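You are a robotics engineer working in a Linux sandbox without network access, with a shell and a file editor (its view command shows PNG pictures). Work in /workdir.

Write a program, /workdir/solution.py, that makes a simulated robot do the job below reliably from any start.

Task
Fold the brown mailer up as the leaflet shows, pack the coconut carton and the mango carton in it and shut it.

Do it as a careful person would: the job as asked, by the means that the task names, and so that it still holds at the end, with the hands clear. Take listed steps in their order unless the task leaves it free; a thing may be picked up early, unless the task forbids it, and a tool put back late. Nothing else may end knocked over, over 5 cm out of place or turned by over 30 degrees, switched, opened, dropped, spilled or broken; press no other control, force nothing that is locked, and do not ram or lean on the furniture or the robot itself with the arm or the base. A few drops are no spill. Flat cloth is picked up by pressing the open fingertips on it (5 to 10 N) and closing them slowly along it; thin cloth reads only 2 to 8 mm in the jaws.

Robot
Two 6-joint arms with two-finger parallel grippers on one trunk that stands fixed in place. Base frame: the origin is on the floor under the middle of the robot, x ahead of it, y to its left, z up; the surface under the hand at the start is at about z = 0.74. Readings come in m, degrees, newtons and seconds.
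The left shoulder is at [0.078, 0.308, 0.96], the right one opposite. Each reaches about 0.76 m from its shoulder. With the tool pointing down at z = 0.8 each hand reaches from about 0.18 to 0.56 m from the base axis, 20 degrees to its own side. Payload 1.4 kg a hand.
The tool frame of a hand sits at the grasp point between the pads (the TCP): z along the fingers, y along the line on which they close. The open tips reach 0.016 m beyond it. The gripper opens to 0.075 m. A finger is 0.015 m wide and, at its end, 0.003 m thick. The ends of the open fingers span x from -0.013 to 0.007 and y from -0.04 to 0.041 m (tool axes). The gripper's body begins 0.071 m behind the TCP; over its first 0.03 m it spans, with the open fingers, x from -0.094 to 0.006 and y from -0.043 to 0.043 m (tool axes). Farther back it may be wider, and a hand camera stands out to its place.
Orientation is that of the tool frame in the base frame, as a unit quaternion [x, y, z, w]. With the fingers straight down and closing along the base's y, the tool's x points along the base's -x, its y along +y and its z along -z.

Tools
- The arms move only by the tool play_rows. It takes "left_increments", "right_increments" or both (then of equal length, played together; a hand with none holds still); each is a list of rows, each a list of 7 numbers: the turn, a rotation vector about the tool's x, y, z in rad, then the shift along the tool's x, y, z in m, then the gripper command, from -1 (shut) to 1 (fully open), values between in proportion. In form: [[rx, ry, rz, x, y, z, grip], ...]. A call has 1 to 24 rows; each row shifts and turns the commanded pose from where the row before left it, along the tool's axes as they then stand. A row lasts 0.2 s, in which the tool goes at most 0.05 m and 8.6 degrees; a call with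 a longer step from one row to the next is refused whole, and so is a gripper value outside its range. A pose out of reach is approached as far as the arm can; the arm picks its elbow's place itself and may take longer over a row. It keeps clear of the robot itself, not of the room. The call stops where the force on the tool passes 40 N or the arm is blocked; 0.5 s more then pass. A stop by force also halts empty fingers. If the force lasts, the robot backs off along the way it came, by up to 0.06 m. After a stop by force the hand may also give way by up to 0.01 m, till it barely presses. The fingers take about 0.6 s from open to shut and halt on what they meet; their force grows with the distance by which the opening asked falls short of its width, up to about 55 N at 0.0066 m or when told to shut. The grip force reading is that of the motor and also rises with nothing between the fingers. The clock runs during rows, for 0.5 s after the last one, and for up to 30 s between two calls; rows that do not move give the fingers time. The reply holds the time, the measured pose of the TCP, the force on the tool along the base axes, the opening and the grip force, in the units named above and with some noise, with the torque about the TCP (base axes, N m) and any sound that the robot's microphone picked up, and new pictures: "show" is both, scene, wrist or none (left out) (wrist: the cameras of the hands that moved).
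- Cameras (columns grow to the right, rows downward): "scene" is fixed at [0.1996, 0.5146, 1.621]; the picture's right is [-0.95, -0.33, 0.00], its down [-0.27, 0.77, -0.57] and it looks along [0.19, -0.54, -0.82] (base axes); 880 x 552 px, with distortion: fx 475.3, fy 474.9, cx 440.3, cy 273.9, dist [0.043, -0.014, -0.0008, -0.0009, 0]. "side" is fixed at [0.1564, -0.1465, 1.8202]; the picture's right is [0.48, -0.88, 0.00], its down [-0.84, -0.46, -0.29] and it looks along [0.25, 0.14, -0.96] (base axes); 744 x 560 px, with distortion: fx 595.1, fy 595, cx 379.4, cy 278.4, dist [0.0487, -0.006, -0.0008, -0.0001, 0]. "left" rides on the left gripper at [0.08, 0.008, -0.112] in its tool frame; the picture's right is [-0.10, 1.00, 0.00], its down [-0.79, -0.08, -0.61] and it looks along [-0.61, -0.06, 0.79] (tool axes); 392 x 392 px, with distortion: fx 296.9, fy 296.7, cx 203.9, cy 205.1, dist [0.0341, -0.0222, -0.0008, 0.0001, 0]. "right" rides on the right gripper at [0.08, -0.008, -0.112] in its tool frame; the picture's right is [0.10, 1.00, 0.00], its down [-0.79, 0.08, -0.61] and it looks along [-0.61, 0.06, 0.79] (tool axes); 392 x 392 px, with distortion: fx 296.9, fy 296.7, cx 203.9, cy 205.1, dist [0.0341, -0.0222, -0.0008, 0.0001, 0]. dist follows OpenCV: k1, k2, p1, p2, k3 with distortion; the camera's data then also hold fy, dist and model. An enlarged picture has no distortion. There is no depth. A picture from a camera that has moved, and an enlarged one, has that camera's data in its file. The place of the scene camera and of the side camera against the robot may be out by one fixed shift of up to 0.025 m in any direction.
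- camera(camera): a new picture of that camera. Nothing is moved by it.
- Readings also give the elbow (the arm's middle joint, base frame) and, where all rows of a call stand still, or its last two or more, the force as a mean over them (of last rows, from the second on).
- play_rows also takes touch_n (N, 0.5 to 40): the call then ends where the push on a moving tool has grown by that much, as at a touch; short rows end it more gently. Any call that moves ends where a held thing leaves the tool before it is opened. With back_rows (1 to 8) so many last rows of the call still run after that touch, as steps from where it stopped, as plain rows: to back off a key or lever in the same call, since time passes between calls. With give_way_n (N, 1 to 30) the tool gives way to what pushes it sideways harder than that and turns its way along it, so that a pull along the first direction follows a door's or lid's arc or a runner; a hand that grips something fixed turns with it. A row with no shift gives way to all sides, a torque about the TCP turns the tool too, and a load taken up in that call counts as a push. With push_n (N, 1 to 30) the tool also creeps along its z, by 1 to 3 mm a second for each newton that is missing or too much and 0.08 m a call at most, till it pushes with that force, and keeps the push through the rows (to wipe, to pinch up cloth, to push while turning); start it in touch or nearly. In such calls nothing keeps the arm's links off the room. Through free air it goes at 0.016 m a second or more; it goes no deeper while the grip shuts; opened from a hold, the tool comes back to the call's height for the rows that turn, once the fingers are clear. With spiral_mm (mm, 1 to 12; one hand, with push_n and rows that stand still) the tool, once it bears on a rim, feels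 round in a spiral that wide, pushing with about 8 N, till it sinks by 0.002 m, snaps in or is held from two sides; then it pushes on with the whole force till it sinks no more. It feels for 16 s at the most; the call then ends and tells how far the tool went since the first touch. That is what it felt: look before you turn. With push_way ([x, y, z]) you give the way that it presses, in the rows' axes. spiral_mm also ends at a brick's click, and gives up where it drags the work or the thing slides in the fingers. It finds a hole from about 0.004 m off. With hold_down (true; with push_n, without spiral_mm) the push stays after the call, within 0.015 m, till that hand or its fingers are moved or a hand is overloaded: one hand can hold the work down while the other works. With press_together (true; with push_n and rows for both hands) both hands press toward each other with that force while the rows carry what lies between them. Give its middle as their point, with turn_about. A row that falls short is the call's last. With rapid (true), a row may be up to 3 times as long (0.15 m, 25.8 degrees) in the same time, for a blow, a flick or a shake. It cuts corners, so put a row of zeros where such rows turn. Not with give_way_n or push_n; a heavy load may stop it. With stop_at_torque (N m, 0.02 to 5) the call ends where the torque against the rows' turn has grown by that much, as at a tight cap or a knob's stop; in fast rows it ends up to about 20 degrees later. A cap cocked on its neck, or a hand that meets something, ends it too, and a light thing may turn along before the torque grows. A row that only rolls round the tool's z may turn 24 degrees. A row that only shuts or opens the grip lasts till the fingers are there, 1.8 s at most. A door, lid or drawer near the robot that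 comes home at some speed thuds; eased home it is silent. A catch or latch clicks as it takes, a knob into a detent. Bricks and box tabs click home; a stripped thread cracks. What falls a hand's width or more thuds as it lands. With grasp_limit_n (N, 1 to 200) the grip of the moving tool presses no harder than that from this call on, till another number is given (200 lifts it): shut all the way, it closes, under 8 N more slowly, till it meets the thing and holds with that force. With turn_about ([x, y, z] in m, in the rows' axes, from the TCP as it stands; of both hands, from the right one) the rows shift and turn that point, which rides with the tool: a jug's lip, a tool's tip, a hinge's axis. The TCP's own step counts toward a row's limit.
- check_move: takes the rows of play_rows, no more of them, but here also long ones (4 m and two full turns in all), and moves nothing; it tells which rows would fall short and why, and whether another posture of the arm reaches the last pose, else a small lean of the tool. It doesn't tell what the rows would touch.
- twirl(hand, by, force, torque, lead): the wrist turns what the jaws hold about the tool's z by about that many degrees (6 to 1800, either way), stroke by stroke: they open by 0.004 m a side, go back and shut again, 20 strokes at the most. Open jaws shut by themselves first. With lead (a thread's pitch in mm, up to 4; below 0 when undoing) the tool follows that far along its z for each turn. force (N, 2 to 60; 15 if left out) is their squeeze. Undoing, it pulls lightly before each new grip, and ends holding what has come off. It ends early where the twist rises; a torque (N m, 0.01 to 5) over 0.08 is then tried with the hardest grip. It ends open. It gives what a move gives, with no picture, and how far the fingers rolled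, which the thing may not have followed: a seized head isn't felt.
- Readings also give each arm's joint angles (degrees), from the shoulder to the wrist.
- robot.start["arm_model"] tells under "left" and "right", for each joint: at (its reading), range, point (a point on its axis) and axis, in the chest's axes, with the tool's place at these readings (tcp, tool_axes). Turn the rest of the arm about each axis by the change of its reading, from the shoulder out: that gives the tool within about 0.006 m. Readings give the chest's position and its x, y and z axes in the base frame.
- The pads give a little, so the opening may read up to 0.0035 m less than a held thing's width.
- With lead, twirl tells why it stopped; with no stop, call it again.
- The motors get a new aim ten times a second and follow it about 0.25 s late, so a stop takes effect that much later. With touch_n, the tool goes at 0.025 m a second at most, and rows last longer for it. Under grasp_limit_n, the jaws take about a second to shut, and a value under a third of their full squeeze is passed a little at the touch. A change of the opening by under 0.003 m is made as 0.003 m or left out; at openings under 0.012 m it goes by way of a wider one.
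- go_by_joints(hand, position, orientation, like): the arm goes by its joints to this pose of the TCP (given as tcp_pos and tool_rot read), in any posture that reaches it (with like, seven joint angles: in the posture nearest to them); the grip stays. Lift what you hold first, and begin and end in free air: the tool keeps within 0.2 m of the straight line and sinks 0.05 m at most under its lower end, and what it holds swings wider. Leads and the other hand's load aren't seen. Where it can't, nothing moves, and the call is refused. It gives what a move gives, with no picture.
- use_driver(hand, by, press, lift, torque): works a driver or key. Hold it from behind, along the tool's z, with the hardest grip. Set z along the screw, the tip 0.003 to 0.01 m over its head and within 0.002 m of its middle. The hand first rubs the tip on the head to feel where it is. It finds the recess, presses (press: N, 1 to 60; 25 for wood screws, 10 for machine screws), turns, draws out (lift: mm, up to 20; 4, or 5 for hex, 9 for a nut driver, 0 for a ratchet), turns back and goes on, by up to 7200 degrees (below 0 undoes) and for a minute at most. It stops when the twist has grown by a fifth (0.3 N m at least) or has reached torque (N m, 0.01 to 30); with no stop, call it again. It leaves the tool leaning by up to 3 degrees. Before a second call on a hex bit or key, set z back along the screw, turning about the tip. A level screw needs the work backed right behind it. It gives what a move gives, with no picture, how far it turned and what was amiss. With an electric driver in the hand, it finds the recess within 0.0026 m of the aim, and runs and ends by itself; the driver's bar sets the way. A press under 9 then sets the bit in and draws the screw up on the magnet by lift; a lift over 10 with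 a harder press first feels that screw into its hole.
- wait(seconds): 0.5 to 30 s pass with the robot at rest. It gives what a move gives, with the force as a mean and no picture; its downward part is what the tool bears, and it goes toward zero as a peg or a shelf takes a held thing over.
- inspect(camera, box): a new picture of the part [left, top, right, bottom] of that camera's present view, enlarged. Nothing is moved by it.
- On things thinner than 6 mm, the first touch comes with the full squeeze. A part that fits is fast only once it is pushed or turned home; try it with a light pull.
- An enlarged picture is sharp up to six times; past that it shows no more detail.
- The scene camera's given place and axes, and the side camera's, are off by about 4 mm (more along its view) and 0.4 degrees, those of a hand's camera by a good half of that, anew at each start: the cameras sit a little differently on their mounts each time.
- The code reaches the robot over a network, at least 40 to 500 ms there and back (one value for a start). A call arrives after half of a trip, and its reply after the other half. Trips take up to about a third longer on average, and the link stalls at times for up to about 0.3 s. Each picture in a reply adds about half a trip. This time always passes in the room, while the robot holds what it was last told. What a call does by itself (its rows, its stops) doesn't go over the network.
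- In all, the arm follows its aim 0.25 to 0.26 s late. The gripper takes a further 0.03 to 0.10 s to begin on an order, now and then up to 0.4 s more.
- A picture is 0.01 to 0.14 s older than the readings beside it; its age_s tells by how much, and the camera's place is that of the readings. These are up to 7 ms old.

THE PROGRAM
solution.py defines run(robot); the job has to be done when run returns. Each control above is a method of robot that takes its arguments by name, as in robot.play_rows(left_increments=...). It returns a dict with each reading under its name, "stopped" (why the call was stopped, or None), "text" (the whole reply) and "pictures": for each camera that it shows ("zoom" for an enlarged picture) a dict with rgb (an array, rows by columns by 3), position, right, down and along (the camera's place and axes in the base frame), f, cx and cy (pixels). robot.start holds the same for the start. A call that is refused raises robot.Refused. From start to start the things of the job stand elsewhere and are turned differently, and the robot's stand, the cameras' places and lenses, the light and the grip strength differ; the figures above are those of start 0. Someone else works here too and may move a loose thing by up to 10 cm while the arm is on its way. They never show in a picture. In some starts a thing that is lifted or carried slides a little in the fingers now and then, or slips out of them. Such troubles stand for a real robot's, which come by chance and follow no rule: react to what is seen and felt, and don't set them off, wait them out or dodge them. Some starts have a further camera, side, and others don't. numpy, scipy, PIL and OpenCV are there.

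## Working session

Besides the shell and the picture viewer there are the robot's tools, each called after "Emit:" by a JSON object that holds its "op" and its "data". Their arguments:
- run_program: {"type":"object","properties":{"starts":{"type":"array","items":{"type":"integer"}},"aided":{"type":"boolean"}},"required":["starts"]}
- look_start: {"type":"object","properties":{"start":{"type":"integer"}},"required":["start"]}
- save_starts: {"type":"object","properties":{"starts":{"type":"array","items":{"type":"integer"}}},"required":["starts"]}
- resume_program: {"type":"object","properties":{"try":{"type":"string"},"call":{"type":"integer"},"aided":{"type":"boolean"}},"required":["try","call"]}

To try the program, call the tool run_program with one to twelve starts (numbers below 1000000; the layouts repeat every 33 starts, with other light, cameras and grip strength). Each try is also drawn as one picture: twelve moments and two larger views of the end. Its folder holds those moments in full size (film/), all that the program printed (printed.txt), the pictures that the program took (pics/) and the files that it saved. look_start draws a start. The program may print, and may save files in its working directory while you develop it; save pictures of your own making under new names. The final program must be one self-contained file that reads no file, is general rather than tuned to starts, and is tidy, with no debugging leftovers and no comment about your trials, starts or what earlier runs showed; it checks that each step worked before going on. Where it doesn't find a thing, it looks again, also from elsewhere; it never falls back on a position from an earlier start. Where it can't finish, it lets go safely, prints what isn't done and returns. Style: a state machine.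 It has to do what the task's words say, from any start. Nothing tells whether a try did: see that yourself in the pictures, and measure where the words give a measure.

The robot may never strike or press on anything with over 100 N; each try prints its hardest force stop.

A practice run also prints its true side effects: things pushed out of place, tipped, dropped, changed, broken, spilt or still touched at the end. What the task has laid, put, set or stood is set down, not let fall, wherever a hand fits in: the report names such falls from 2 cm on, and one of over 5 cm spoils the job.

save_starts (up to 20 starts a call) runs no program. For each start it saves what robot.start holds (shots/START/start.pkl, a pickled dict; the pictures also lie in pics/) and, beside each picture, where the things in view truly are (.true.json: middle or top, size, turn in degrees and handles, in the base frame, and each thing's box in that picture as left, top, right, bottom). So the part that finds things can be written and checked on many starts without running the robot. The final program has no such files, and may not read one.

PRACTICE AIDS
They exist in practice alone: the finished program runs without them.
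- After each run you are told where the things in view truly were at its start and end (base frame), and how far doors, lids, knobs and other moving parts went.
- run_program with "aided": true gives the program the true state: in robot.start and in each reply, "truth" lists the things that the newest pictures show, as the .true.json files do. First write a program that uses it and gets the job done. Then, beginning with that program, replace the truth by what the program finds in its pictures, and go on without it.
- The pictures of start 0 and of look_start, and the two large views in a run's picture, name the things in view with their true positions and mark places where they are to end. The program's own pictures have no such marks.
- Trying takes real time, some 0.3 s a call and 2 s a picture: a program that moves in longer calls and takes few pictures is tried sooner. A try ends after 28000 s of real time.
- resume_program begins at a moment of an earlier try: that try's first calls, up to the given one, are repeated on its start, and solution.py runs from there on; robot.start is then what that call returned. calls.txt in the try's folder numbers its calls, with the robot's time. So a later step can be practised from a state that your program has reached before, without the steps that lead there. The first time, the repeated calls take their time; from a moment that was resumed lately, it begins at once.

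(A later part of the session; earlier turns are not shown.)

Emit:
{"op": "run_program", "data": {"starts": [218,219,221,222,224,225,227,228,230,48213,517340,903777]}}

```text
start 218: the program ran to its end; ended at 1454 s after 664 calls; force stops 0; side effects: none; picture: runs/087_start218/film.png
truly, at the start (base frame, m): brown mailer middle [0.413, 0.069, 0.741], turned -86.0 degrees; coconut carton middle [0.592, 0.334, 0.75], turned -135.0 degrees; brown mailer inside top [0.417, 0.069, 0.743], turned -86.0 degrees; mango carton middle [0.618, -0.177, 0.75], turned -88.0 degrees; brown mailer left inner wall middle [0.4, 0.262, 0.741], turned to 0.0 degrees (shut 90.0, open 0.0); brown mailer right inner wall middle [0.426, -0.125, 0.741], turned to 0.0 degrees (shut 90.0, open 0.0); brown mailer left wall top middle [0.402, 0.228, 0.741], turned to 0.0 degrees (shut 90.0, open 0.0); brown mailer right wall top middle [0.424, -0.091, 0.741], turned to 0.0 degrees (shut 90.0, open 0.0); brown mailer left front ear middle [0.319, 0.177, 0.741], turned to -0.0 degrees (shut 90.0, open 0.0); brown mailer left outer wall middle [0.404, 0.193, 0.741], turned to -0.0 degrees (shut 90.0, open 0.0); brown mailer right front ear middle [0.334, -0.052, 0.741], turned to -0.0 degrees (shut 90.0, open 0.0); brown mailer right outer wall middle [0.421, -0.056, 0.741], turned to -0.0 degrees (shut 90.0, open 0.0)
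truly, at the end (base frame, m): brown mailer middle [0.405, -0.005, 0.741], turned -89.0 degrees; coconut carton middle [0.399, -0.006, 0.753], turned 89.0 degrees; brown mailer inside top [0.409, -0.005, 0.743], turned -89.0 degrees; mango carton middle [0.399, -0.006, 0.774], turned 94.0 degrees
truly, parts that move: brown mailer left inner wall turns from 90 (shut) to 0 (open) degrees: 0 at the start, 0 to 109.2 on the way, 88.9 at the end; brown mailer right inner wall turns from 90 (shut) to 0 (open) degrees: 0 at the start, 0 to 108.6 on the way, 90.8 at the end; brown mailer left wall top turns from 90 (shut) to 0 (open) degrees: 0 at the start, 0 to 98.2 on the way, 90.5 at the end; brown mailer right wall top turns from 90 (shut) to 0 (open) degrees: 0 at the start, 0 to 98.4 on the way, 88.5 at the end; brown mailer left front ear turns from 90 (shut) to 0 (open) degrees: -0 at the start, -44.4 to 153.4 on the way, 89.5 at the end; brown mailer left outer wall turns from 90 (shut) to 0 (open) degrees: -0 at the start, -0 to 90.4 on the way, 89.6 at the end; brown mailer right front ear turns from 90 (shut) to 0 (open) degrees: -0 at the start, -44.6 to 152.8 on the way, 89.5 at the end; brown mailer right outer wall turns from 90 (shut) to 0 (open) degrees: -0 at the start, -0 to 90.4 on the way, 89.6 at the end

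start 219: the program ran to its end; ended at 1379 s after 681 calls; force stops 0; side effects: none; picture: runs/087_start219/film.png
truly, at the start (base frame, m): brown mailer middle [0.45, 0.111, 0.741], turned -179.0 degrees; coconut carton middle [0.434, 0.392, 0.75], turned 65.0 degrees; brown mailer inside top [0.45, 0.107, 0.743], turned -179.0 degrees; mango carton middle [0.397, -0.295, 0.75], turned -126.0 degrees; brown mailer right front ear middle [0.334, 0.196, 0.741], turned to -0.0 degrees (shut 90.0, open 0.0); brown mailer right wall top middle [0.29, 0.108, 0.741], turned to 0.0 degrees (shut 90.0, open 0.0); brown mailer right outer wall middle [0.325, 0.109, 0.741], turned to -0.0 degrees (shut 90.0, open 0.0); brown mailer right inner wall middle [0.256, 0.108, 0.741], turned to 0.0 degrees (shut 90.0, open 0.0); brown mailer right lid wing middle [0.347, -0.065, 0.741], turned to 0.0 degrees (shut 90.0, open 0.0); brown mailer right back ear middle [0.336, 0.023, 0.741], turned to 0.0 degrees (shut 90.0, open 0.0); brown mailer front wall middle [0.449, 0.199, 0.741], turned to 0.0 degrees (shut 90.0, open 0.0); brown mailer lid middle [0.453, -0.063, 0.741], turned to -0.0 degrees (shut 90.0, open 0.0); brown mailer back wall middle [0.451, 0.023, 0.741], turned to -0.0 degrees (shut 90.0, open 0.0); brown mailer tuck flap middle [0.454, -0.146, 0.741], turned to -0.0 degrees (shut 90.0, open 0.0); brown mailer left front ear middle [0.564, 0.199, 0.741], turned to -0.0 degrees (shut 90.0, open 0.0); brown mailer left outer wall middle [0.575, 0.113, 0.741], turned to -0.0 degrees (shut 90.0, open 0.0)
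truly, at the end (base frame, m): brown mailer middle [0.398, 0.002, 0.741], turned -90.0 degrees; coconut carton middle [0.389, 0.001, 0.753], turned -93.0 degrees; mango carton middle [0.394, 0.003, 0.774], turned -89.0 degrees
truly, parts that move: brown mailer right front ear turns from 90 (shut) to 0 (open) degrees: -0 at the start, -33.5 to 155.1 on the way, 89.5 at the end; brown mailer right wall top turns from 90 (shut) to 0 (open) degrees: 0 at the start, -0.1 to 99.4 on the way, 90.1 at the end; brown mailer right outer wall turns from 90 (shut) to 0 (open) degrees: -0 at the start, -0 to 90.4 on the way, 89.6 at the end; brown mailer right inner wall turns from 90 (shut) to 0 (open) degrees: 0 at the start, 0 to 109.9 on the way, 89.2 at the end; brown mailer right lid wing turns from 90 (shut) to 0 (open) degrees: 0 at the start, 0 to 157.2 on the way, 92.9 at the end; brown mailer right back ear turns from 90 (shut) to 0 (open) degrees: 0 at the start, 0 to 150.6 on the way, 89.5 at the end; brown mailer front wall turns from 90 (shut) to 0 (open) degrees: 0 at the start, 0 to 148.1 on the way, 89.3 at the end; brown mailer lid turns from 90 (shut) to 0 (open) degrees: -0 at the start, -19.8 to 89.1 on the way, 89 at the end

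start 221: the program ran to its end; ended at 149 s after 46 calls; force stops 0; side effects: none; picture: runs/087_start221/film.png
truly, at the start (base frame, m): brown mailer middle [0.399, -0.023, 0.741], turned -154.0 degrees; coconut carton middle [0.286, 0.298, 0.75], turned -48.0 degrees; brown mailer inside top [0.401, -0.027, 0.743], turned -154.0 degrees; mango carton middle [0.293, -0.361, 0.75], turned -118.0 degrees; brown mailer front wall middle [0.361, 0.055, 0.741], turned to 0.0 degrees (shut 90.0, open 0.0); brown mailer right front ear middle [0.258, 0.004, 0.741], turned to -0.0 degrees (shut 90.0, open 0.0); brown mailer left front ear middle [0.465, 0.105, 0.741], turned to -0.0 degrees (shut 90.0, open 0.0); brown mailer right back ear middle [0.334, -0.152, 0.741], turned to 0.0 degrees (shut 90.0, open 0.0); brown mailer right outer wall middle [0.287, -0.078, 0.741], turned to -0.0 degrees (shut 90.0, open 0.0); brown mailer right wall top middle [0.256, -0.093, 0.741], turned to -0.0 degrees (shut 90.0, open 0.0); brown mailer right inner wall middle [0.225, -0.108, 0.741], turned to 0.0 degrees (shut 90.0, open 0.0); brown mailer right lid wing middle [0.381, -0.227, 0.741], turned to 0.0 degrees (shut 90.0, open 0.0); brown mailer left outer wall middle [0.512, 0.031, 0.741], turned to -0.0 degrees (shut 90.0, open 0.0); brown mailer back wall middle [0.438, -0.103, 0.741], turned to -0.0 degrees (shut 90.0, open 0.0); brown mailer left wall top middle [0.543, 0.047, 0.741], turned to 0.0 degrees (shut 90.0, open 0.0); brown mailer lid middle [0.476, -0.18, 0.741], turned to -0.0 degrees (shut 90.0, open 0.0)
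truly, at the end (base frame, m): brown mailer middle [0.399, -0.023, 0.741], turned -154.0 degrees; coconut carton middle [0.286, 0.298, 0.75], turned -48.0 degrees; brown mailer inside top [0.401, -0.027, 0.743], turned -154.0 degrees; mango carton middle [0.293, -0.361, 0.75], turned -118.0 degrees
truly, parts that move: brown mailer front wall turns from 90 (shut) to 0 (open) degrees: 0 at the start, 0 to 0 on the way, 0 at the end; brown mailer right front ear turns from 90 (shut) to 0 (open) degrees: -0 at the start, -0 to -0 on the way, -0 at the end; brown mailer left front ear turns from 90 (shut) to 0 (open) degrees: -0 at the start, -0 to -0 on the way, -0 at the end; brown mailer right back ear turns from 90 (shut) to 0 (open) degrees: 0 at the start, 0 to 0 on the way, 0 at the end; brown mailer right outer wall turns from 90 (shut) to 0 (open) degrees: -0 at the start, -0 to -0 on the way, -0 at the end; brown mailer right wall top turns from 90 (shut) to 0 (open) degrees: -0 at the start, -0 to -0 on the way, -0 at the end; brown mailer right inner wall turns from 90 (shut) to 0 (open) degrees: 0 at the start, 0 to 0 on the way, 0 at the end; brown mailer right lid wing turns from 90 (shut) to 0 (open) degrees: 0 at the start, 0 to 0 on the way, 0 at the end
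find the things: the flat mailer isn't to be seen
find the things: the flat mailer isn't to be seen
find the things: the flat mailer isn't to be seen
find the things: the flat mailer isn't to be seen
Not done: find the things, lay out the blank, measure the blank, lift the front wall, flatten its ear, bend the front wall, draw the mailer nearer, turn in the right front ear, turn up the right back ear, bend the right side, turn in the left front ear, turn up the left back ear, raise the back wall, square the front wall, square the back wall, roll in the right side, bend the left side, roll in the left side, pack the coconut carton, pack the mango carton, fold the left wing, fold the right wing, fold the tuck flap, lower the lid, press the lid home, step back

start 222: the program ran to its end; ended at 1393 s after 664 calls; force stops 0; side effects: none; picture: runs/087_start222/film.png
truly, at the start (base frame, m): brown mailer middle [0.435, -0.103, 0.741], turned -103.0 degrees; coconut carton middle [0.568, 0.305, 0.75], turned -93.0 degrees; brown mailer inside top [0.439, -0.104, 0.743], turned -103.0 degrees; mango carton middle [0.524, -0.441, 0.75], turned -131.0 degrees; brown mailer right front ear middle [0.324, -0.194, 0.741], turned to -0.0 degrees (shut 90.0, open 0.0); brown mailer front wall middle [0.35, -0.082, 0.741], turned to 0.0 degrees (shut 90.0, open 0.0); brown mailer right outer wall middle [0.406, -0.224, 0.741], turned to -0.0 degrees (shut 90.0, open 0.0); brown mailer right wall top middle [0.398, -0.258, 0.741], turned to 0.0 degrees (shut 90.0, open 0.0); brown mailer right inner wall middle [0.39, -0.292, 0.741], turned to 0.0 degrees (shut 90.0, open 0.0); brown mailer left front ear middle [0.377, 0.029, 0.741], turned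 to -0.0 degrees (shut 90.0, open 0.0); brown mailer right back ear middle [0.493, -0.235, 0.741], turned to 0.0 degrees (shut 90.0, open 0.0); brown mailer back wall middle [0.521, -0.123, 0.741], turned to -0.0 degrees (shut 90.0, open 0.0); brown mailer left outer wall middle [0.464, 0.019, 0.741], turned to -0.0 degrees (shut 90.0, open 0.0); brown mailer left wall top middle [0.472, 0.053, 0.741], turned to 0.0 degrees (shut 90.0, open 0.0); brown mailer left back ear middle [0.546, -0.011, 0.741], turned to 0.0 degrees (shut 90.0, open 0.0); brown mailer right lid wing middle [0.581, -0.246, 0.741], turned to 0.0 degrees (shut 90.0, open 0.0)
truly, at the end (base frame, m): brown mailer middle [0.378, 0.002, 0.741], turned -89.0 degrees; coconut carton middle [0.374, 0.005, 0.753], turned -91.0 degrees; brown mailer inside top [0.382, 0.002, 0.743], turned -89.0 degrees; mango carton middle [0.375, 0.002, 0.774], turned -87.0 degrees
truly, parts that move: brown mailer right front ear turns from 90 (shut) to 0 (open) degrees: -0 at the start, -43.1 to 151.9 on the way, 89.5 at the end; brown mailer front wall turns from 90 (shut) to 0 (open) degrees: 0 at the start, 0 to 150.5 on the way, 89.3 at the end; brown mailer right outer wall turns from 90 (shut) to 0 (open) degrees: -0 at the start, -0 to 90.4 on the way, 89.6 at the end; brown mailer right wall top turns from 90 (shut) to 0 (open) degrees: 0 at the start, -0.1 to 99.3 on the way, 88.7 at the end; brown mailer right inner wall turns from 90 (shut) to 0 (open) degrees: 0 at the start, 0 to 110.1 on the way, 90.6 at the end; brown mailer left front ear turns from 90 (shut) to 0 (open) degrees: -0 at the start, -42.9 to 155.2 on the way, 89.5 at the end; brown mailer right back ear turns from 90 (shut) to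 0 (open) degrees: 0 at the start, 0 to 150.9 on the way, 89.5 at the end; brown mailer back wall turns from 90 (shut) to 0 (open) degrees: -0 at the start, -0 to 91.2 on the way, 91 at the end

start 224: the program ran to its end; ended at 1512 s after 727 calls; force stops 1, the hardest at 40 N; side effects: none; picture: runs/087_start224/film.png
truly, at the start (base frame, m): brown mailer middle [0.353, -0.034, 0.741], turned -70.0 degrees; coconut carton middle [0.593, 0.159, 0.75], turned 150.0 degrees; brown mailer inside top [0.356, -0.032, 0.743], turned -70.0 degrees; mango carton middle [0.605, -0.284, 0.75], turned 143.0 degrees; brown mailer left inner wall middle [0.286, 0.149, 0.741], turned to 0.0 degrees (shut 90.0, open 0.0); brown mailer left wall top middle [0.298, 0.116, 0.741], turned to 0.0 degrees (shut 90.0, open 0.0); brown mailer right inner wall middle [0.419, -0.216, 0.741], turned to 0.0 degrees (shut 90.0, open 0.0); brown mailer left back ear middle [0.394, 0.104, 0.741], turned to 0.0 degrees (shut 90.0, open 0.0); brown mailer right front ear middle [0.311, -0.171, 0.741], turned to -0.0 degrees (shut 90.0, open 0.0); brown mailer left outer wall middle [0.31, 0.084, 0.741], turned to -0.0 degrees (shut 90.0, open 0.0); brown mailer right wall top middle [0.408, -0.184, 0.741], turned to 0.0 degrees (shut 90.0, open 0.0)
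truly, at the end (base frame, m): brown mailer middle [0.376, -0.006, 0.741], turned -88.0 degrees; coconut carton middle [0.372, -0.001, 0.753], turned 91.0 degrees; brown mailer inside top [0.38, -0.006, 0.743], turned -88.0 degrees; mango carton middle [0.37, -0.01, 0.774], turned -85.0 degrees
truly, parts that move: brown mailer left inner wall turns from 90 (shut) to 0 (open) degrees: 0 at the start, 0 to 109.6 on the way, 89.6 at the end; brown mailer left wall top turns from 90 (shut) to 0 (open) degrees: 0 at the start, -0.1 to 98.3 on the way, 89.8 at the end; brown mailer right inner wall turns from 90 (shut) to 0 (open) degrees: 0 at the start, 0 to 109.7 on the way, 89.9 at the end; brown mailer left back ear turns from 90 (shut) to 0 (open) degrees: 0 at the start, 0 to 153.1 on the way, 89.5 at the end; brown mailer right front ear turns from 90 (shut) to 0 (open) degrees: -0 at the start, -57.3 to 152.7 on the way, 89.5 at the end; brown mailer left outer wall turns from 90 (shut) to 0 (open) degrees: -0 at the start, -0 to 90.5 on the way, 89.6 at the end; brown mailer right wall top turns from 90 (shut) to 0 (open) degrees: 0 at the start, -0.1 to 98.9 on the way, 89.5 at the end; brown mailer left lid wing turns from 90 (shut) to 0 (open) degrees: 0 at the start, 0 to 155.7 on the way, 92 at the end
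bend the front wall: stopped in row 8 (left hand): the force on the tool passed its limit at 40 N

start 225: the program ran to its end; ended at 1514 s after 741 calls; force stops 1, the hardest at 40 N; side effects: none; picture: runs/087_start225/film.png
truly, at the start (base frame, m): brown mailer middle [0.391, 0.014, 0.741], turned -106.0 degrees; coconut carton middle [0.404, 0.347, 0.75], turned -43.0 degrees; brown mailer inside top [0.395, 0.013, 0.743], turned -106.0 degrees; mango carton middle [0.472, -0.351, 0.75], turned 148.0 degrees; brown mailer right inner wall middle [0.339, -0.173, 0.741], turned to 0.0 degrees (shut 90.0, open 0.0); brown mailer right wall top middle [0.348, -0.14, 0.741], turned to 0.0 degrees (shut 90.0, open 0.0); brown mailer right outer wall middle [0.358, -0.107, 0.741], turned to -0.0 degrees (shut 90.0, open 0.0); brown mailer right front ear middle [0.277, -0.074, 0.741], turned to -0.0 degrees (shut 90.0, open 0.0); brown mailer right back ear middle [0.444, -0.12, 0.741], turned to 0.0 degrees (shut 90.0, open 0.0); brown mailer left front ear middle [0.339, 0.148, 0.741], turned to -0.0 degrees (shut 90.0, open 0.0); brown mailer front wall middle [0.307, 0.037, 0.741], turned to 0.0 degrees (shut 90.0, open 0.0); brown mailer left outer wall middle [0.425, 0.134, 0.741], turned to -0.0 degrees (shut 90.0, open 0.0); brown mailer left wall top middle [0.434, 0.168, 0.741], turned to 0.0 degrees (shut 90.0, open 0.0); brown mailer back wall middle [0.476, -0.01, 0.741], turned to -0.0 degrees (shut 90.0, open 0.0); brown mailer right lid wing middle [0.531, -0.135, 0.741], turned to 0.0 degrees (shut 90.0, open 0.0); brown mailer left inner wall middle [0.444, 0.201, 0.741], turned to 0.0 degrees (shut 90.0, open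 0.0)
truly, at the end (base frame, m): brown mailer middle [0.397, -0.01, 0.741], turned -90.0 degrees; coconut carton middle [0.389, -0.007, 0.753], turned -94.0 degrees; brown mailer inside top [0.401, -0.01, 0.743], turned -90.0 degrees; mango carton middle [0.393, -0.007, 0.774], turned -87.0 degrees
truly, parts that move: brown mailer right inner wall turns from 90 (shut) to 0 (open) degrees: 0 at the start, 0 to 110.1 on the way, 94.7 at the end; brown mailer right wall top turns from 90 (shut) to 0 (open) degrees: 0 at the start, -0.1 to 97.9 on the way, 84.6 at the end; brown mailer right outer wall turns from 90 (shut) to 0 (open) degrees: -0 at the start, -0.1 to 90.4 on the way, 89.6 at the end; brown mailer right front ear turns from 90 (shut) to 0 (open) degrees: -0 at the start, -52.2 to 152.4 on the way, 89.5 at the end; brown mailer right back ear turns from 90 (shut) to 0 (open) degrees: 0 at the start, 0 to 149.8 on the way, 89.5 at the end; brown mailer left front ear turns from 90 (shut) to 0 (open) degrees: -0 at the start, -52.3 to 153.1 on the way, 89.5 at the end; brown mailer front wall turns from 90 (shut) to 0 (open) degrees: 0 at the start, 0 to 153.1 on the way, 89.3 at the end; brown mailer left outer wall turns from 90 (shut) to 0 (open) degrees: -0 at the start, -0 to 90.5 on the way, 89.6 at the end
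bend the front wall: stopped in row 7 (left hand): the force on the tool passed its limit at 40 N

start 227: the program ran to its end; ended at 1470 s after 756 calls; force stops 0; side effects: none; picture: runs/087_start227/film.png
truly, at the start (base frame, m): brown mailer middle [0.543, 0.105, 0.741], turned 43.0 degrees; coconut carton middle [0.61, 0.518, 0.75], turned 11.0 degrees; brown mailer inside top [0.541, 0.108, 0.743], turned 43.0 degrees; mango carton middle [0.597, -0.094, 0.75], turned -158.0 degrees; brown mailer tuck flap middle [0.369, 0.295, 0.741], turned to -0.0 degrees (shut 90.0, open 0.0); brown mailer lid middle [0.425, 0.234, 0.741], turned to -0.0 degrees (shut 90.0, open 0.0); brown mailer right lid wing middle [0.502, 0.305, 0.741], turned to 0.0 degrees (shut 90.0, open 0.0); brown mailer left lid wing middle [0.348, 0.163, 0.741], turned to 0.0 degrees (shut 90.0, open 0.0)
truly, at the end (base frame, m): brown mailer middle [0.392, 0.0, 0.741], turned -89.0 degrees; coconut carton middle [0.387, 0.001, 0.753], turned -91.0 degrees; brown mailer inside top [0.396, 0.0, 0.743], turned -89.0 degrees; mango carton middle [0.387, -0.002, 0.774], turned -86.0 degrees
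truly, parts that move: brown mailer tuck flap turns from 90 (shut) to 0 (open) degrees: -0 at the start, -0.6 to 118.2 on the way, 90.5 at the end; brown mailer lid turns from 90 (shut) to 0 (open) degrees: -0 at the start, -22.5 to 89.1 on the way, 89.1 at the end; brown mailer right lid wing turns from 90 (shut) to 0 (open) degrees: 0 at the start, 0 to 157.9 on the way, 93.2 at the end; brown mailer left lid wing turns from 90 (shut) to 0 (open) degrees: 0 at the start, 0 to 156.7 on the way, 89 at the end; brown mailer back wall turns from 90 (shut) to 0 (open) degrees: -0 at the start, -0 to 91.2 on the way, 91 at the end; brown mailer left back ear turns from 90 (shut) to 0 (open) degrees: 0 at the start, 0 to 145 on the way, 89.5 at the end; brown mailer right back ear turns from 90 (shut) to 0 (open) degrees: 0 at the start, 0 to 151.5 on the way, 89.5 at the end; brown mailer left outer wall turns from 90 (shut) to 0 (open) degrees: -0 at the start, -0 to 90.4 on the way, 89.6 at the end

start 228: the program ran to its end; ended at 1720 s after 733 calls; force stops 0; side effects: none; picture: runs/087_start228/film.png
truly, at the start (base frame, m): brown mailer middle [0.491, 0.062, 0.741], turned 98.0 degrees; coconut carton middle [0.545, 0.341, 0.75], turned -139.0 degrees; brown mailer inside top [0.487, 0.062, 0.743], turned 98.0 degrees; mango carton middle [0.483, -0.339, 0.75], turned -59.0 degrees; brown mailer left lid wing middle [0.333, -0.067, 0.741], turned to 0.0 degrees (shut 90.0, open 0.0); brown mailer left back ear middle [0.422, -0.064, 0.741], turned to 0.0 degrees (shut 90.0, open 0.0); brown mailer lid middle [0.318, 0.037, 0.741], turned to -0.0 degrees (shut 90.0, open 0.0); brown mailer tuck flap middle [0.236, 0.024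, 0.741], turned to -0.0 degrees (shut 90.0, open 0.0); brown mailer back wall middle [0.404, 0.049, 0.741], turned to -0.0 degrees (shut 90.0, open 0.0); brown mailer left outer wall middle [0.509, -0.061, 0.741], turned to -0.0 degrees (shut 90.0, open 0.0); brown mailer left wall top middle [0.514, -0.096, 0.741], turned to 0.0 degrees (shut 90.0, open 0.0); brown mailer left inner wall middle [0.519, -0.13, 0.741], turned to 0.0 degrees (shut 90.0, open 0.0); brown mailer right lid wing middle [0.302, 0.141, 0.741], turned to 0.0 degrees (shut 90.0, open 0.0); brown mailer right back ear middle [0.388, 0.163, 0.741], turned to 0.0 degrees (shut 90.0, open 0.0); brown mailer left front ear middle [0.593, -0.039, 0.741], turned to -0.0 degrees (shut 90.0, open 0.0); brown mailer front wall middle [0.578, 0.075, 0.741], turned to 0.0 degrees (shut 90.0, open 0.0)
truly, at the end (base frame, m): brown mailer middle [0.375, 0.002, 0.741], turned -92.0 degrees; coconut carton middle [0.368, -0.001, 0.753], turned 85.0 degrees; brown mailer inside top [0.379, 0.002, 0.743], turned -92.0 degrees; mango carton middle [0.372, 0.0, 0.774], turned 89.0 degrees
truly, parts that move: brown mailer left lid wing turns from 90 (shut) to 0 (open) degrees: 0 at the start, 0 to 157.1 on the way, 93 at the end; brown mailer left back ear turns from 90 (shut) to 0 (open) degrees: 0 at the start, 0 to 151.7 on the way, 89.5 at the end; brown mailer lid turns from 90 (shut) to 0 (open) degrees: -0 at the start, -21.1 to 89.4 on the way, 89.3 at the end; brown mailer tuck flap turns from 90 (shut) to 0 (open) degrees: -0 at the start, -0.6 to 120.7 on the way, 90.3 at the end; brown mailer back wall turns from 90 (shut) to 0 (open) degrees: -0 at the start, -0 to 91.2 on the way, 91 at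 the end; brown mailer left outer wall turns from 90 (shut) to 0 (open) degrees: -0 at the start, -0 to 90.4 on the way, 89.6 at the end; brown mailer left wall top turns from 90 (shut) to 0 (open) degrees: 0 at the start, 0 to 98.9 on the way, 90.4 at the end; brown mailer left inner wall turns from 90 (shut) to 0 (open) degrees: 0 at the start, 0 to 110 on the way, 89 at the end

start 230: the program ran to its end; ended at 1529 s after 686 calls; force stops 1, the hardest at 40 N; side effects: none; picture: runs/087_start230/film.png
truly, at the start (base frame, m): brown mailer middle [0.347, -0.007, 0.741], turned -97.0 degrees; coconut carton middle [0.411, 0.362, 0.75], turned -127.0 degrees; brown mailer inside top [0.351, -0.007, 0.743], turned -97.0 degrees; mango carton middle [0.432, -0.413, 0.75], turned 156.0 degrees; brown mailer left wall top middle [0.365, 0.152, 0.741], turned to 0.0 degrees (shut 90.0, open 0.0); brown mailer left inner wall middle [0.369, 0.186, 0.741], turned to 0.0 degrees (shut 90.0, open 0.0); brown mailer left outer wall middle [0.361, 0.117, 0.741], turned to -0.0 degrees (shut 90.0, open 0.0); brown mailer left front ear middle [0.274, 0.117, 0.741], turned to -0.0 degrees (shut 90.0, open 0.0); brown mailer left back ear middle [0.446, 0.097, 0.741], turned to 0.0 degrees (shut 90.0, open 0.0); brown mailer right wall top middle [0.329, -0.166, 0.741], turned to 0.0 degrees (shut 90.0, open 0.0); brown mailer right outer wall middle [0.333, -0.131, 0.741], turned to -0.0 degrees (shut 90.0, open 0.0); brown mailer right inner wall middle [0.325, -0.2, 0.741], turned to 0.0 degrees (shut 90.0, open 0.0); brown mailer right front ear middle [0.248, -0.111, 0.741], turned to -0.0 degrees (shut 90.0, open 0.0); brown mailer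 front wall middle [0.26, 0.003, 0.741], turned to 0.0 degrees (shut 90.0, open 0.0); brown mailer left lid wing middle [0.533, 0.078, 0.741], turned to 0.0 degrees (shut 90.0, open 0.0); brown mailer back wall middle [0.435, -0.017, 0.741], turned to -0.0 degrees (shut 90.0, open 0.0)
truly, at the end (base frame, m): brown mailer middle [0.401, 0.006, 0.741], turned -89.0 degrees; coconut carton middle [0.394, 0.003, 0.753], turned 87.0 degrees; brown mailer inside top [0.405, 0.006, 0.743], turned -89.0 degrees; mango carton middle [0.398, 0.008, 0.774], turned -88.0 degrees
truly, parts that move: brown mailer left wall top turns from 90 (shut) to 0 (open) degrees: 0 at the start, -0.1 to 98.8 on the way, 90.4 at the end; brown mailer left inner wall turns from 90 (shut) to 0 (open) degrees: 0 at the start, 0 to 99.3 on the way, 88.9 at the end; brown mailer left outer wall turns from 90 (shut) to 0 (open) degrees: -0 at the start, -0 to 90.4 on the way, 89.6 at the end; brown mailer left front ear turns from 90 (shut) to 0 (open) degrees: -0 at the start, -37.3 to 155.6 on the way, 89.5 at the end; brown mailer left back ear turns from 90 (shut) to 0 (open) degrees: 0 at the start, 0 to 151.4 on the way, 89.5 at the end; brown mailer right wall top turns from 90 (shut) to 0 (open) degrees: 0 at the start, -0.1 to 99.1 on the way, 90.3 at the end; brown mailer right outer wall turns from 90 (shut) to 0 (open) degrees: -0 at the start, -0 to 90.4 on the way, 89.6 at the end; brown mailer right inner wall turns from 90 (shut) to 0 (open) degrees: 0 at the start, 0 to 103.8 on the way, 89.1 at the end
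bend the front wall: stopped in row 8 (left hand): the force on the tool passed its limit at 40 N

start 48213: the program ran to its end; ended at 1420 s after 669 calls; force stops 0; side effects: none; picture: runs/087_start48213/film.png
truly, at the start (base frame, m): brown mailer middle [0.341, -0.045, 0.741], turned -112.0 degrees; coconut carton middle [0.597, 0.165, 0.75], turned 138.0 degrees; brown mailer inside top [0.345, -0.047, 0.743], turned -112.0 degrees; mango carton middle [0.528, -0.393, 0.75], turned 57.0 degrees; brown mailer left inner wall middle [0.414, 0.135, 0.741], turned to 0.0 degrees (shut 90.0, open 0.0); brown mailer right inner wall middle [0.269, -0.225, 0.741], turned to 0.0 degrees (shut 90.0, open 0.0); brown mailer left wall top middle [0.401, 0.103, 0.741], turned to 0.0 degrees (shut 90.0, open 0.0); brown mailer right wall top middle [0.282, -0.193, 0.741], turned to 0.0 degrees (shut 90.0, open 0.0); brown mailer left front ear middle [0.304, 0.094, 0.741], turned to -0.0 degrees (shut 90.0, open 0.0); brown mailer right back ear middle [0.379, -0.184, 0.741], turned to 0.0 degrees (shut 90.0, open 0.0)
truly, at the end (base frame, m): brown mailer middle [0.393, 0.0, 0.741], turned -88.0 degrees; coconut carton middle [0.386, 0.002, 0.753], turned 90.0 degrees; brown mailer inside top [0.397, 0.0, 0.743], turned -88.0 degrees; mango carton middle [0.389, 0.006, 0.774], turned 93.0 degrees
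truly, parts that move: brown mailer left inner wall turns from 90 (shut) to 0 (open) degrees: 0 at the start, 0 to 109.6 on the way, 89.1 at the end; brown mailer right inner wall turns from 90 (shut) to 0 (open) degrees: 0 at the start, 0 to 101.1 on the way, 89 at the end; brown mailer left wall top turns from 90 (shut) to 0 (open) degrees: 0 at the start, -1.1 to 98.1 on the way, 90.3 at the end; brown mailer right wall top turns from 90 (shut) to 0 (open) degrees: 0 at the start, -0.1 to 98.6 on the way, 90.3 at the end; brown mailer left front ear turns from 90 (shut) to 0 (open) degrees: -0 at the start, -48.5 to 155.6 on the way, 89.5 at the end; brown mailer right back ear turns from 90 (shut) to 0 (open) degrees: 0 at the start, 0 to 151.9 on the way, 89.5 at the end; brown mailer left outer wall turns from 90 (shut) to 0 (open) degrees: -0 at the start, -0 to 90.4 on the way, 89.6 at the end; brown mailer left back ear turns from 90 (shut) to 0 (open) degrees: 0 at the start, 0 to 149.6 on the way, 89.5 at the end

start 517340: the program ran to its end; ended at 1283 s after 647 calls; force stops 0; side effects: none; picture: runs/087_start517340/film.png
truly, at the start (base frame, m): brown mailer middle [0.347, -0.007, 0.741], turned -97.0 degrees; coconut carton middle [0.411, 0.362, 0.75], turned -127.0 degrees; brown mailer inside top [0.351, -0.007, 0.743], turned -97.0 degrees; mango carton middle [0.432, -0.413, 0.75], turned 156.0 degrees; brown mailer left front ear middle [0.274, 0.117, 0.741], turned to -0.0 degrees (shut 90.0, open 0.0); brown mailer left outer wall middle [0.361, 0.117, 0.741], turned to -0.0 degrees (shut 90.0, open 0.0); brown mailer left wall top middle [0.365, 0.152, 0.741], turned to 0.0 degrees (shut 90.0, open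 0.0); brown mailer left inner wall middle [0.369, 0.186, 0.741], turned to 0.0 degrees (shut 90.0, open 0.0); brown mailer front wall middle [0.26, 0.003, 0.741], turned to 0.0 degrees (shut 90.0, open 0.0); brown mailer left back ear middle [0.446, 0.097, 0.741], turned to 0.0 degrees (shut 90.0, open 0.0); brown mailer back wall middle [0.435, -0.017, 0.741], turned to -0.0 degrees (shut 90.0, open 0.0); brown mailer left lid wing middle [0.533, 0.078, 0.741], turned to 0.0 degrees (shut 90.0, open 0.0); brown mailer right front ear middle [0.248, -0.111, 0.741], turned to -0.0 degrees (shut 90.0, open 0.0); brown mailer lid middle [0.52, -0.027, 0.741], turned to -0.0 degrees (shut 90.0, open 0.0); brown mailer right outer wall middle [0.333, -0.131, 0.741], turned to -0.0 degrees (shut 90.0, open 0.0); brown mailer right back ear middle [0.42, -0.131, 0.741], turned to 0.0 degrees (shut 90.0, open 0.0)
truly, at the end (base frame, m): brown mailer middle [0.415, -0.004, 0.741], turned -88.0 degrees; coconut carton middle [0.407, 0.0, 0.753], turned 89.0 degrees; brown mailer inside top [0.419, -0.004, 0.743], turned -88.0 degrees; mango carton middle [0.408, 0.001, 0.774], turned -85.0 degrees
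truly, parts that move: brown mailer left front ear turns from 90 (shut) to 0 (open) degrees: -0 at the start, -42.7 to 155.3 on the way, 89.5 at the end; brown mailer left outer wall turns from 90 (shut) to 0 (open) degrees: -0 at the start, -0 to 90.4 on the way, 89.6 at the end; brown mailer left wall top turns from 90 (shut) to 0 (open) degrees: 0 at the start, -0.1 to 98 on the way, 86.1 at the end; brown mailer left inner wall turns from 90 (shut) to 0 (open) degrees: 0 at the start, 0 to 110 on the way, 93.2 at the end; brown mailer front wall turns from 90 (shut) to 0 (open) degrees: 0 at the start, 0 to 150.5 on the way, 89.3 at the end; brown mailer left back ear turns from 90 (shut) to 0 (open) degrees: 0 at the start, 0 to 153.4 on the way, 89.5 at the end; brown mailer back wall turns from 90 (shut) to 0 (open) degrees: -0 at the start, -0 to 91.2 on the way, 91 at the end; brown mailer left lid wing turns from 90 (shut) to 0 (open) degrees: 0 at the start, 0 to 160.5 on the way, 94.5 at the end

start 903777: the program ran to its end; ended at 1900 s after 818 calls; force stops 1, the hardest at 40 N; side effects: none; picture: runs/087_start903777/film.png
truly, at the start (base frame, m): brown mailer middle [0.478, 0.199, 0.741], turned 95.0 degrees; coconut carton middle [0.647, 0.502, 0.75], turned 132.0 degrees; brown mailer inside top [0.474, 0.198, 0.743], turned 95.0 degrees; mango carton middle [0.552, -0.139, 0.75], turned -28.0 degrees; brown mailer right inner wall middle [0.461, 0.392, 0.741], turned to 0.0 degrees (shut 90.0, open 0.0); brown mailer right lid wing middle [0.295, 0.289, 0.741], turned to 0.0 degrees (shut 90.0, open 0.0); brown mailer right back ear middle [0.382, 0.306, 0.741], turned to 0.0 degrees (shut 90.0, open 0.0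); brown mailer right wall top middle [0.464, 0.358, 0.741], turned to 0.0 degrees (shut 90.0, open 0.0); brown mailer right outer wall middle [0.467, 0.323, 0.741], turned to -0.0 degrees (shut 90.0, open 0.0)
truly, at the end (base frame, m): brown mailer middle [0.39, 0.005, 0.741], turned -91.0 degrees; coconut carton middle [0.384, 0.002, 0.753], turned 85.0 degrees; brown mailer inside top [0.394, 0.005, 0.743], turned -91.0 degrees; mango carton middle [0.385, 0.007, 0.774], turned 91.0 degrees
truly, parts that move: brown mailer right inner wall turns from 90 (shut) to 0 (open) degrees: 0 at the start, 0 to 100.8 on the way, 89.2 at the end; brown mailer right lid wing turns from 90 (shut) to 0 (open) degrees: 0 at the start, 0 to 158.2 on the way, 93.7 at the end; brown mailer right back ear turns from 90 (shut) to 0 (open) degrees: 0 at the start, 0 to 148.7 on the way, 89.5 at the end; brown mailer right wall top turns from 90 (shut) to 0 (open) degrees: 0 at the start, -0.1 to 99 on the way, 90.1 at the end; brown mailer right outer wall turns from 90 (shut) to 0 (open) degrees: -0 at the start, -0 to 90.4 on the way, 89.6 at the end; brown mailer back wall turns from 90 (shut) to 0 (open) degrees: -0 at the start, -0 to 91.2 on the way, 91 at the end; brown mailer lid turns from 90 (shut) to 0 (open) degrees: -0 at the start, -19.5 to 88.9 on the way, 88.9 at the end; brown mailer front wall turns from 90 (shut) to 0 (open) degrees: 0 at the start, 0 to 151.3 on the way, 89.3 at the end
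raise the back wall: stopped in row 1 (right hand): the force on the tool passed its limit at 40 N
```

```bash
cd /workdir && ls && ls runs/087_start221 runs/087_start221/pics && cat runs/087_start221/printed.txt | head -40 && wc -l src/*.py solution.py
```

```text
dev
pics
runs
shots
solution.py
src
start0
runs/087_start221:
calls.txt
film
film.png
pics
printed.txt
solution.py

runs/087_start221/pics:
000_left.json
000_left.png
000_right.json
000_right.png
000_scene.json
000_scene.png
000_side.json
000_side.png
004_scene.json
004_scene.png
008_left.json
008_left.png
015_right.json
015_right.png
019_scene.json
019_scene.png
023_left.json
023_left.png
030_right.json
030_right.png
034_scene.json
034_scene.png
038_left.json
038_left.png
045_right.json
045_right.png
049_scene.json
049_scene.png
053_left.json
053_left.png
060_right.json
060_right.png
find the things: the flat mailer isn't to be seen
find the things: the flat mailer isn't to be seen
find the things: the flat mailer isn't to be seen
find the things: the flat mailer isn't to be seen
Not done: find the things, lay out the blank, measure the blank, lift the front wall, flatten its ear, bend the front wall, draw the mailer nearer, turn in the right front ear, turn up the right back ear, bend the right side, turn in the left front ear, turn up the left back ear, raise the back wall, square the front wall, square the back wall, roll in the right side, bend the left side, roll in the left side, pack the coconut carton, pack the mango carton, fold the left wing, fold the right wing, fold the tuck flap, lower the lid, press the lid home, step back
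   443 src/a_base.py
   527 src/b_see.py
   166 src/c_fold.py
   407 src/d_bench.py
   593 src/e_job.py
  2136 solution.py
  4272 total
```

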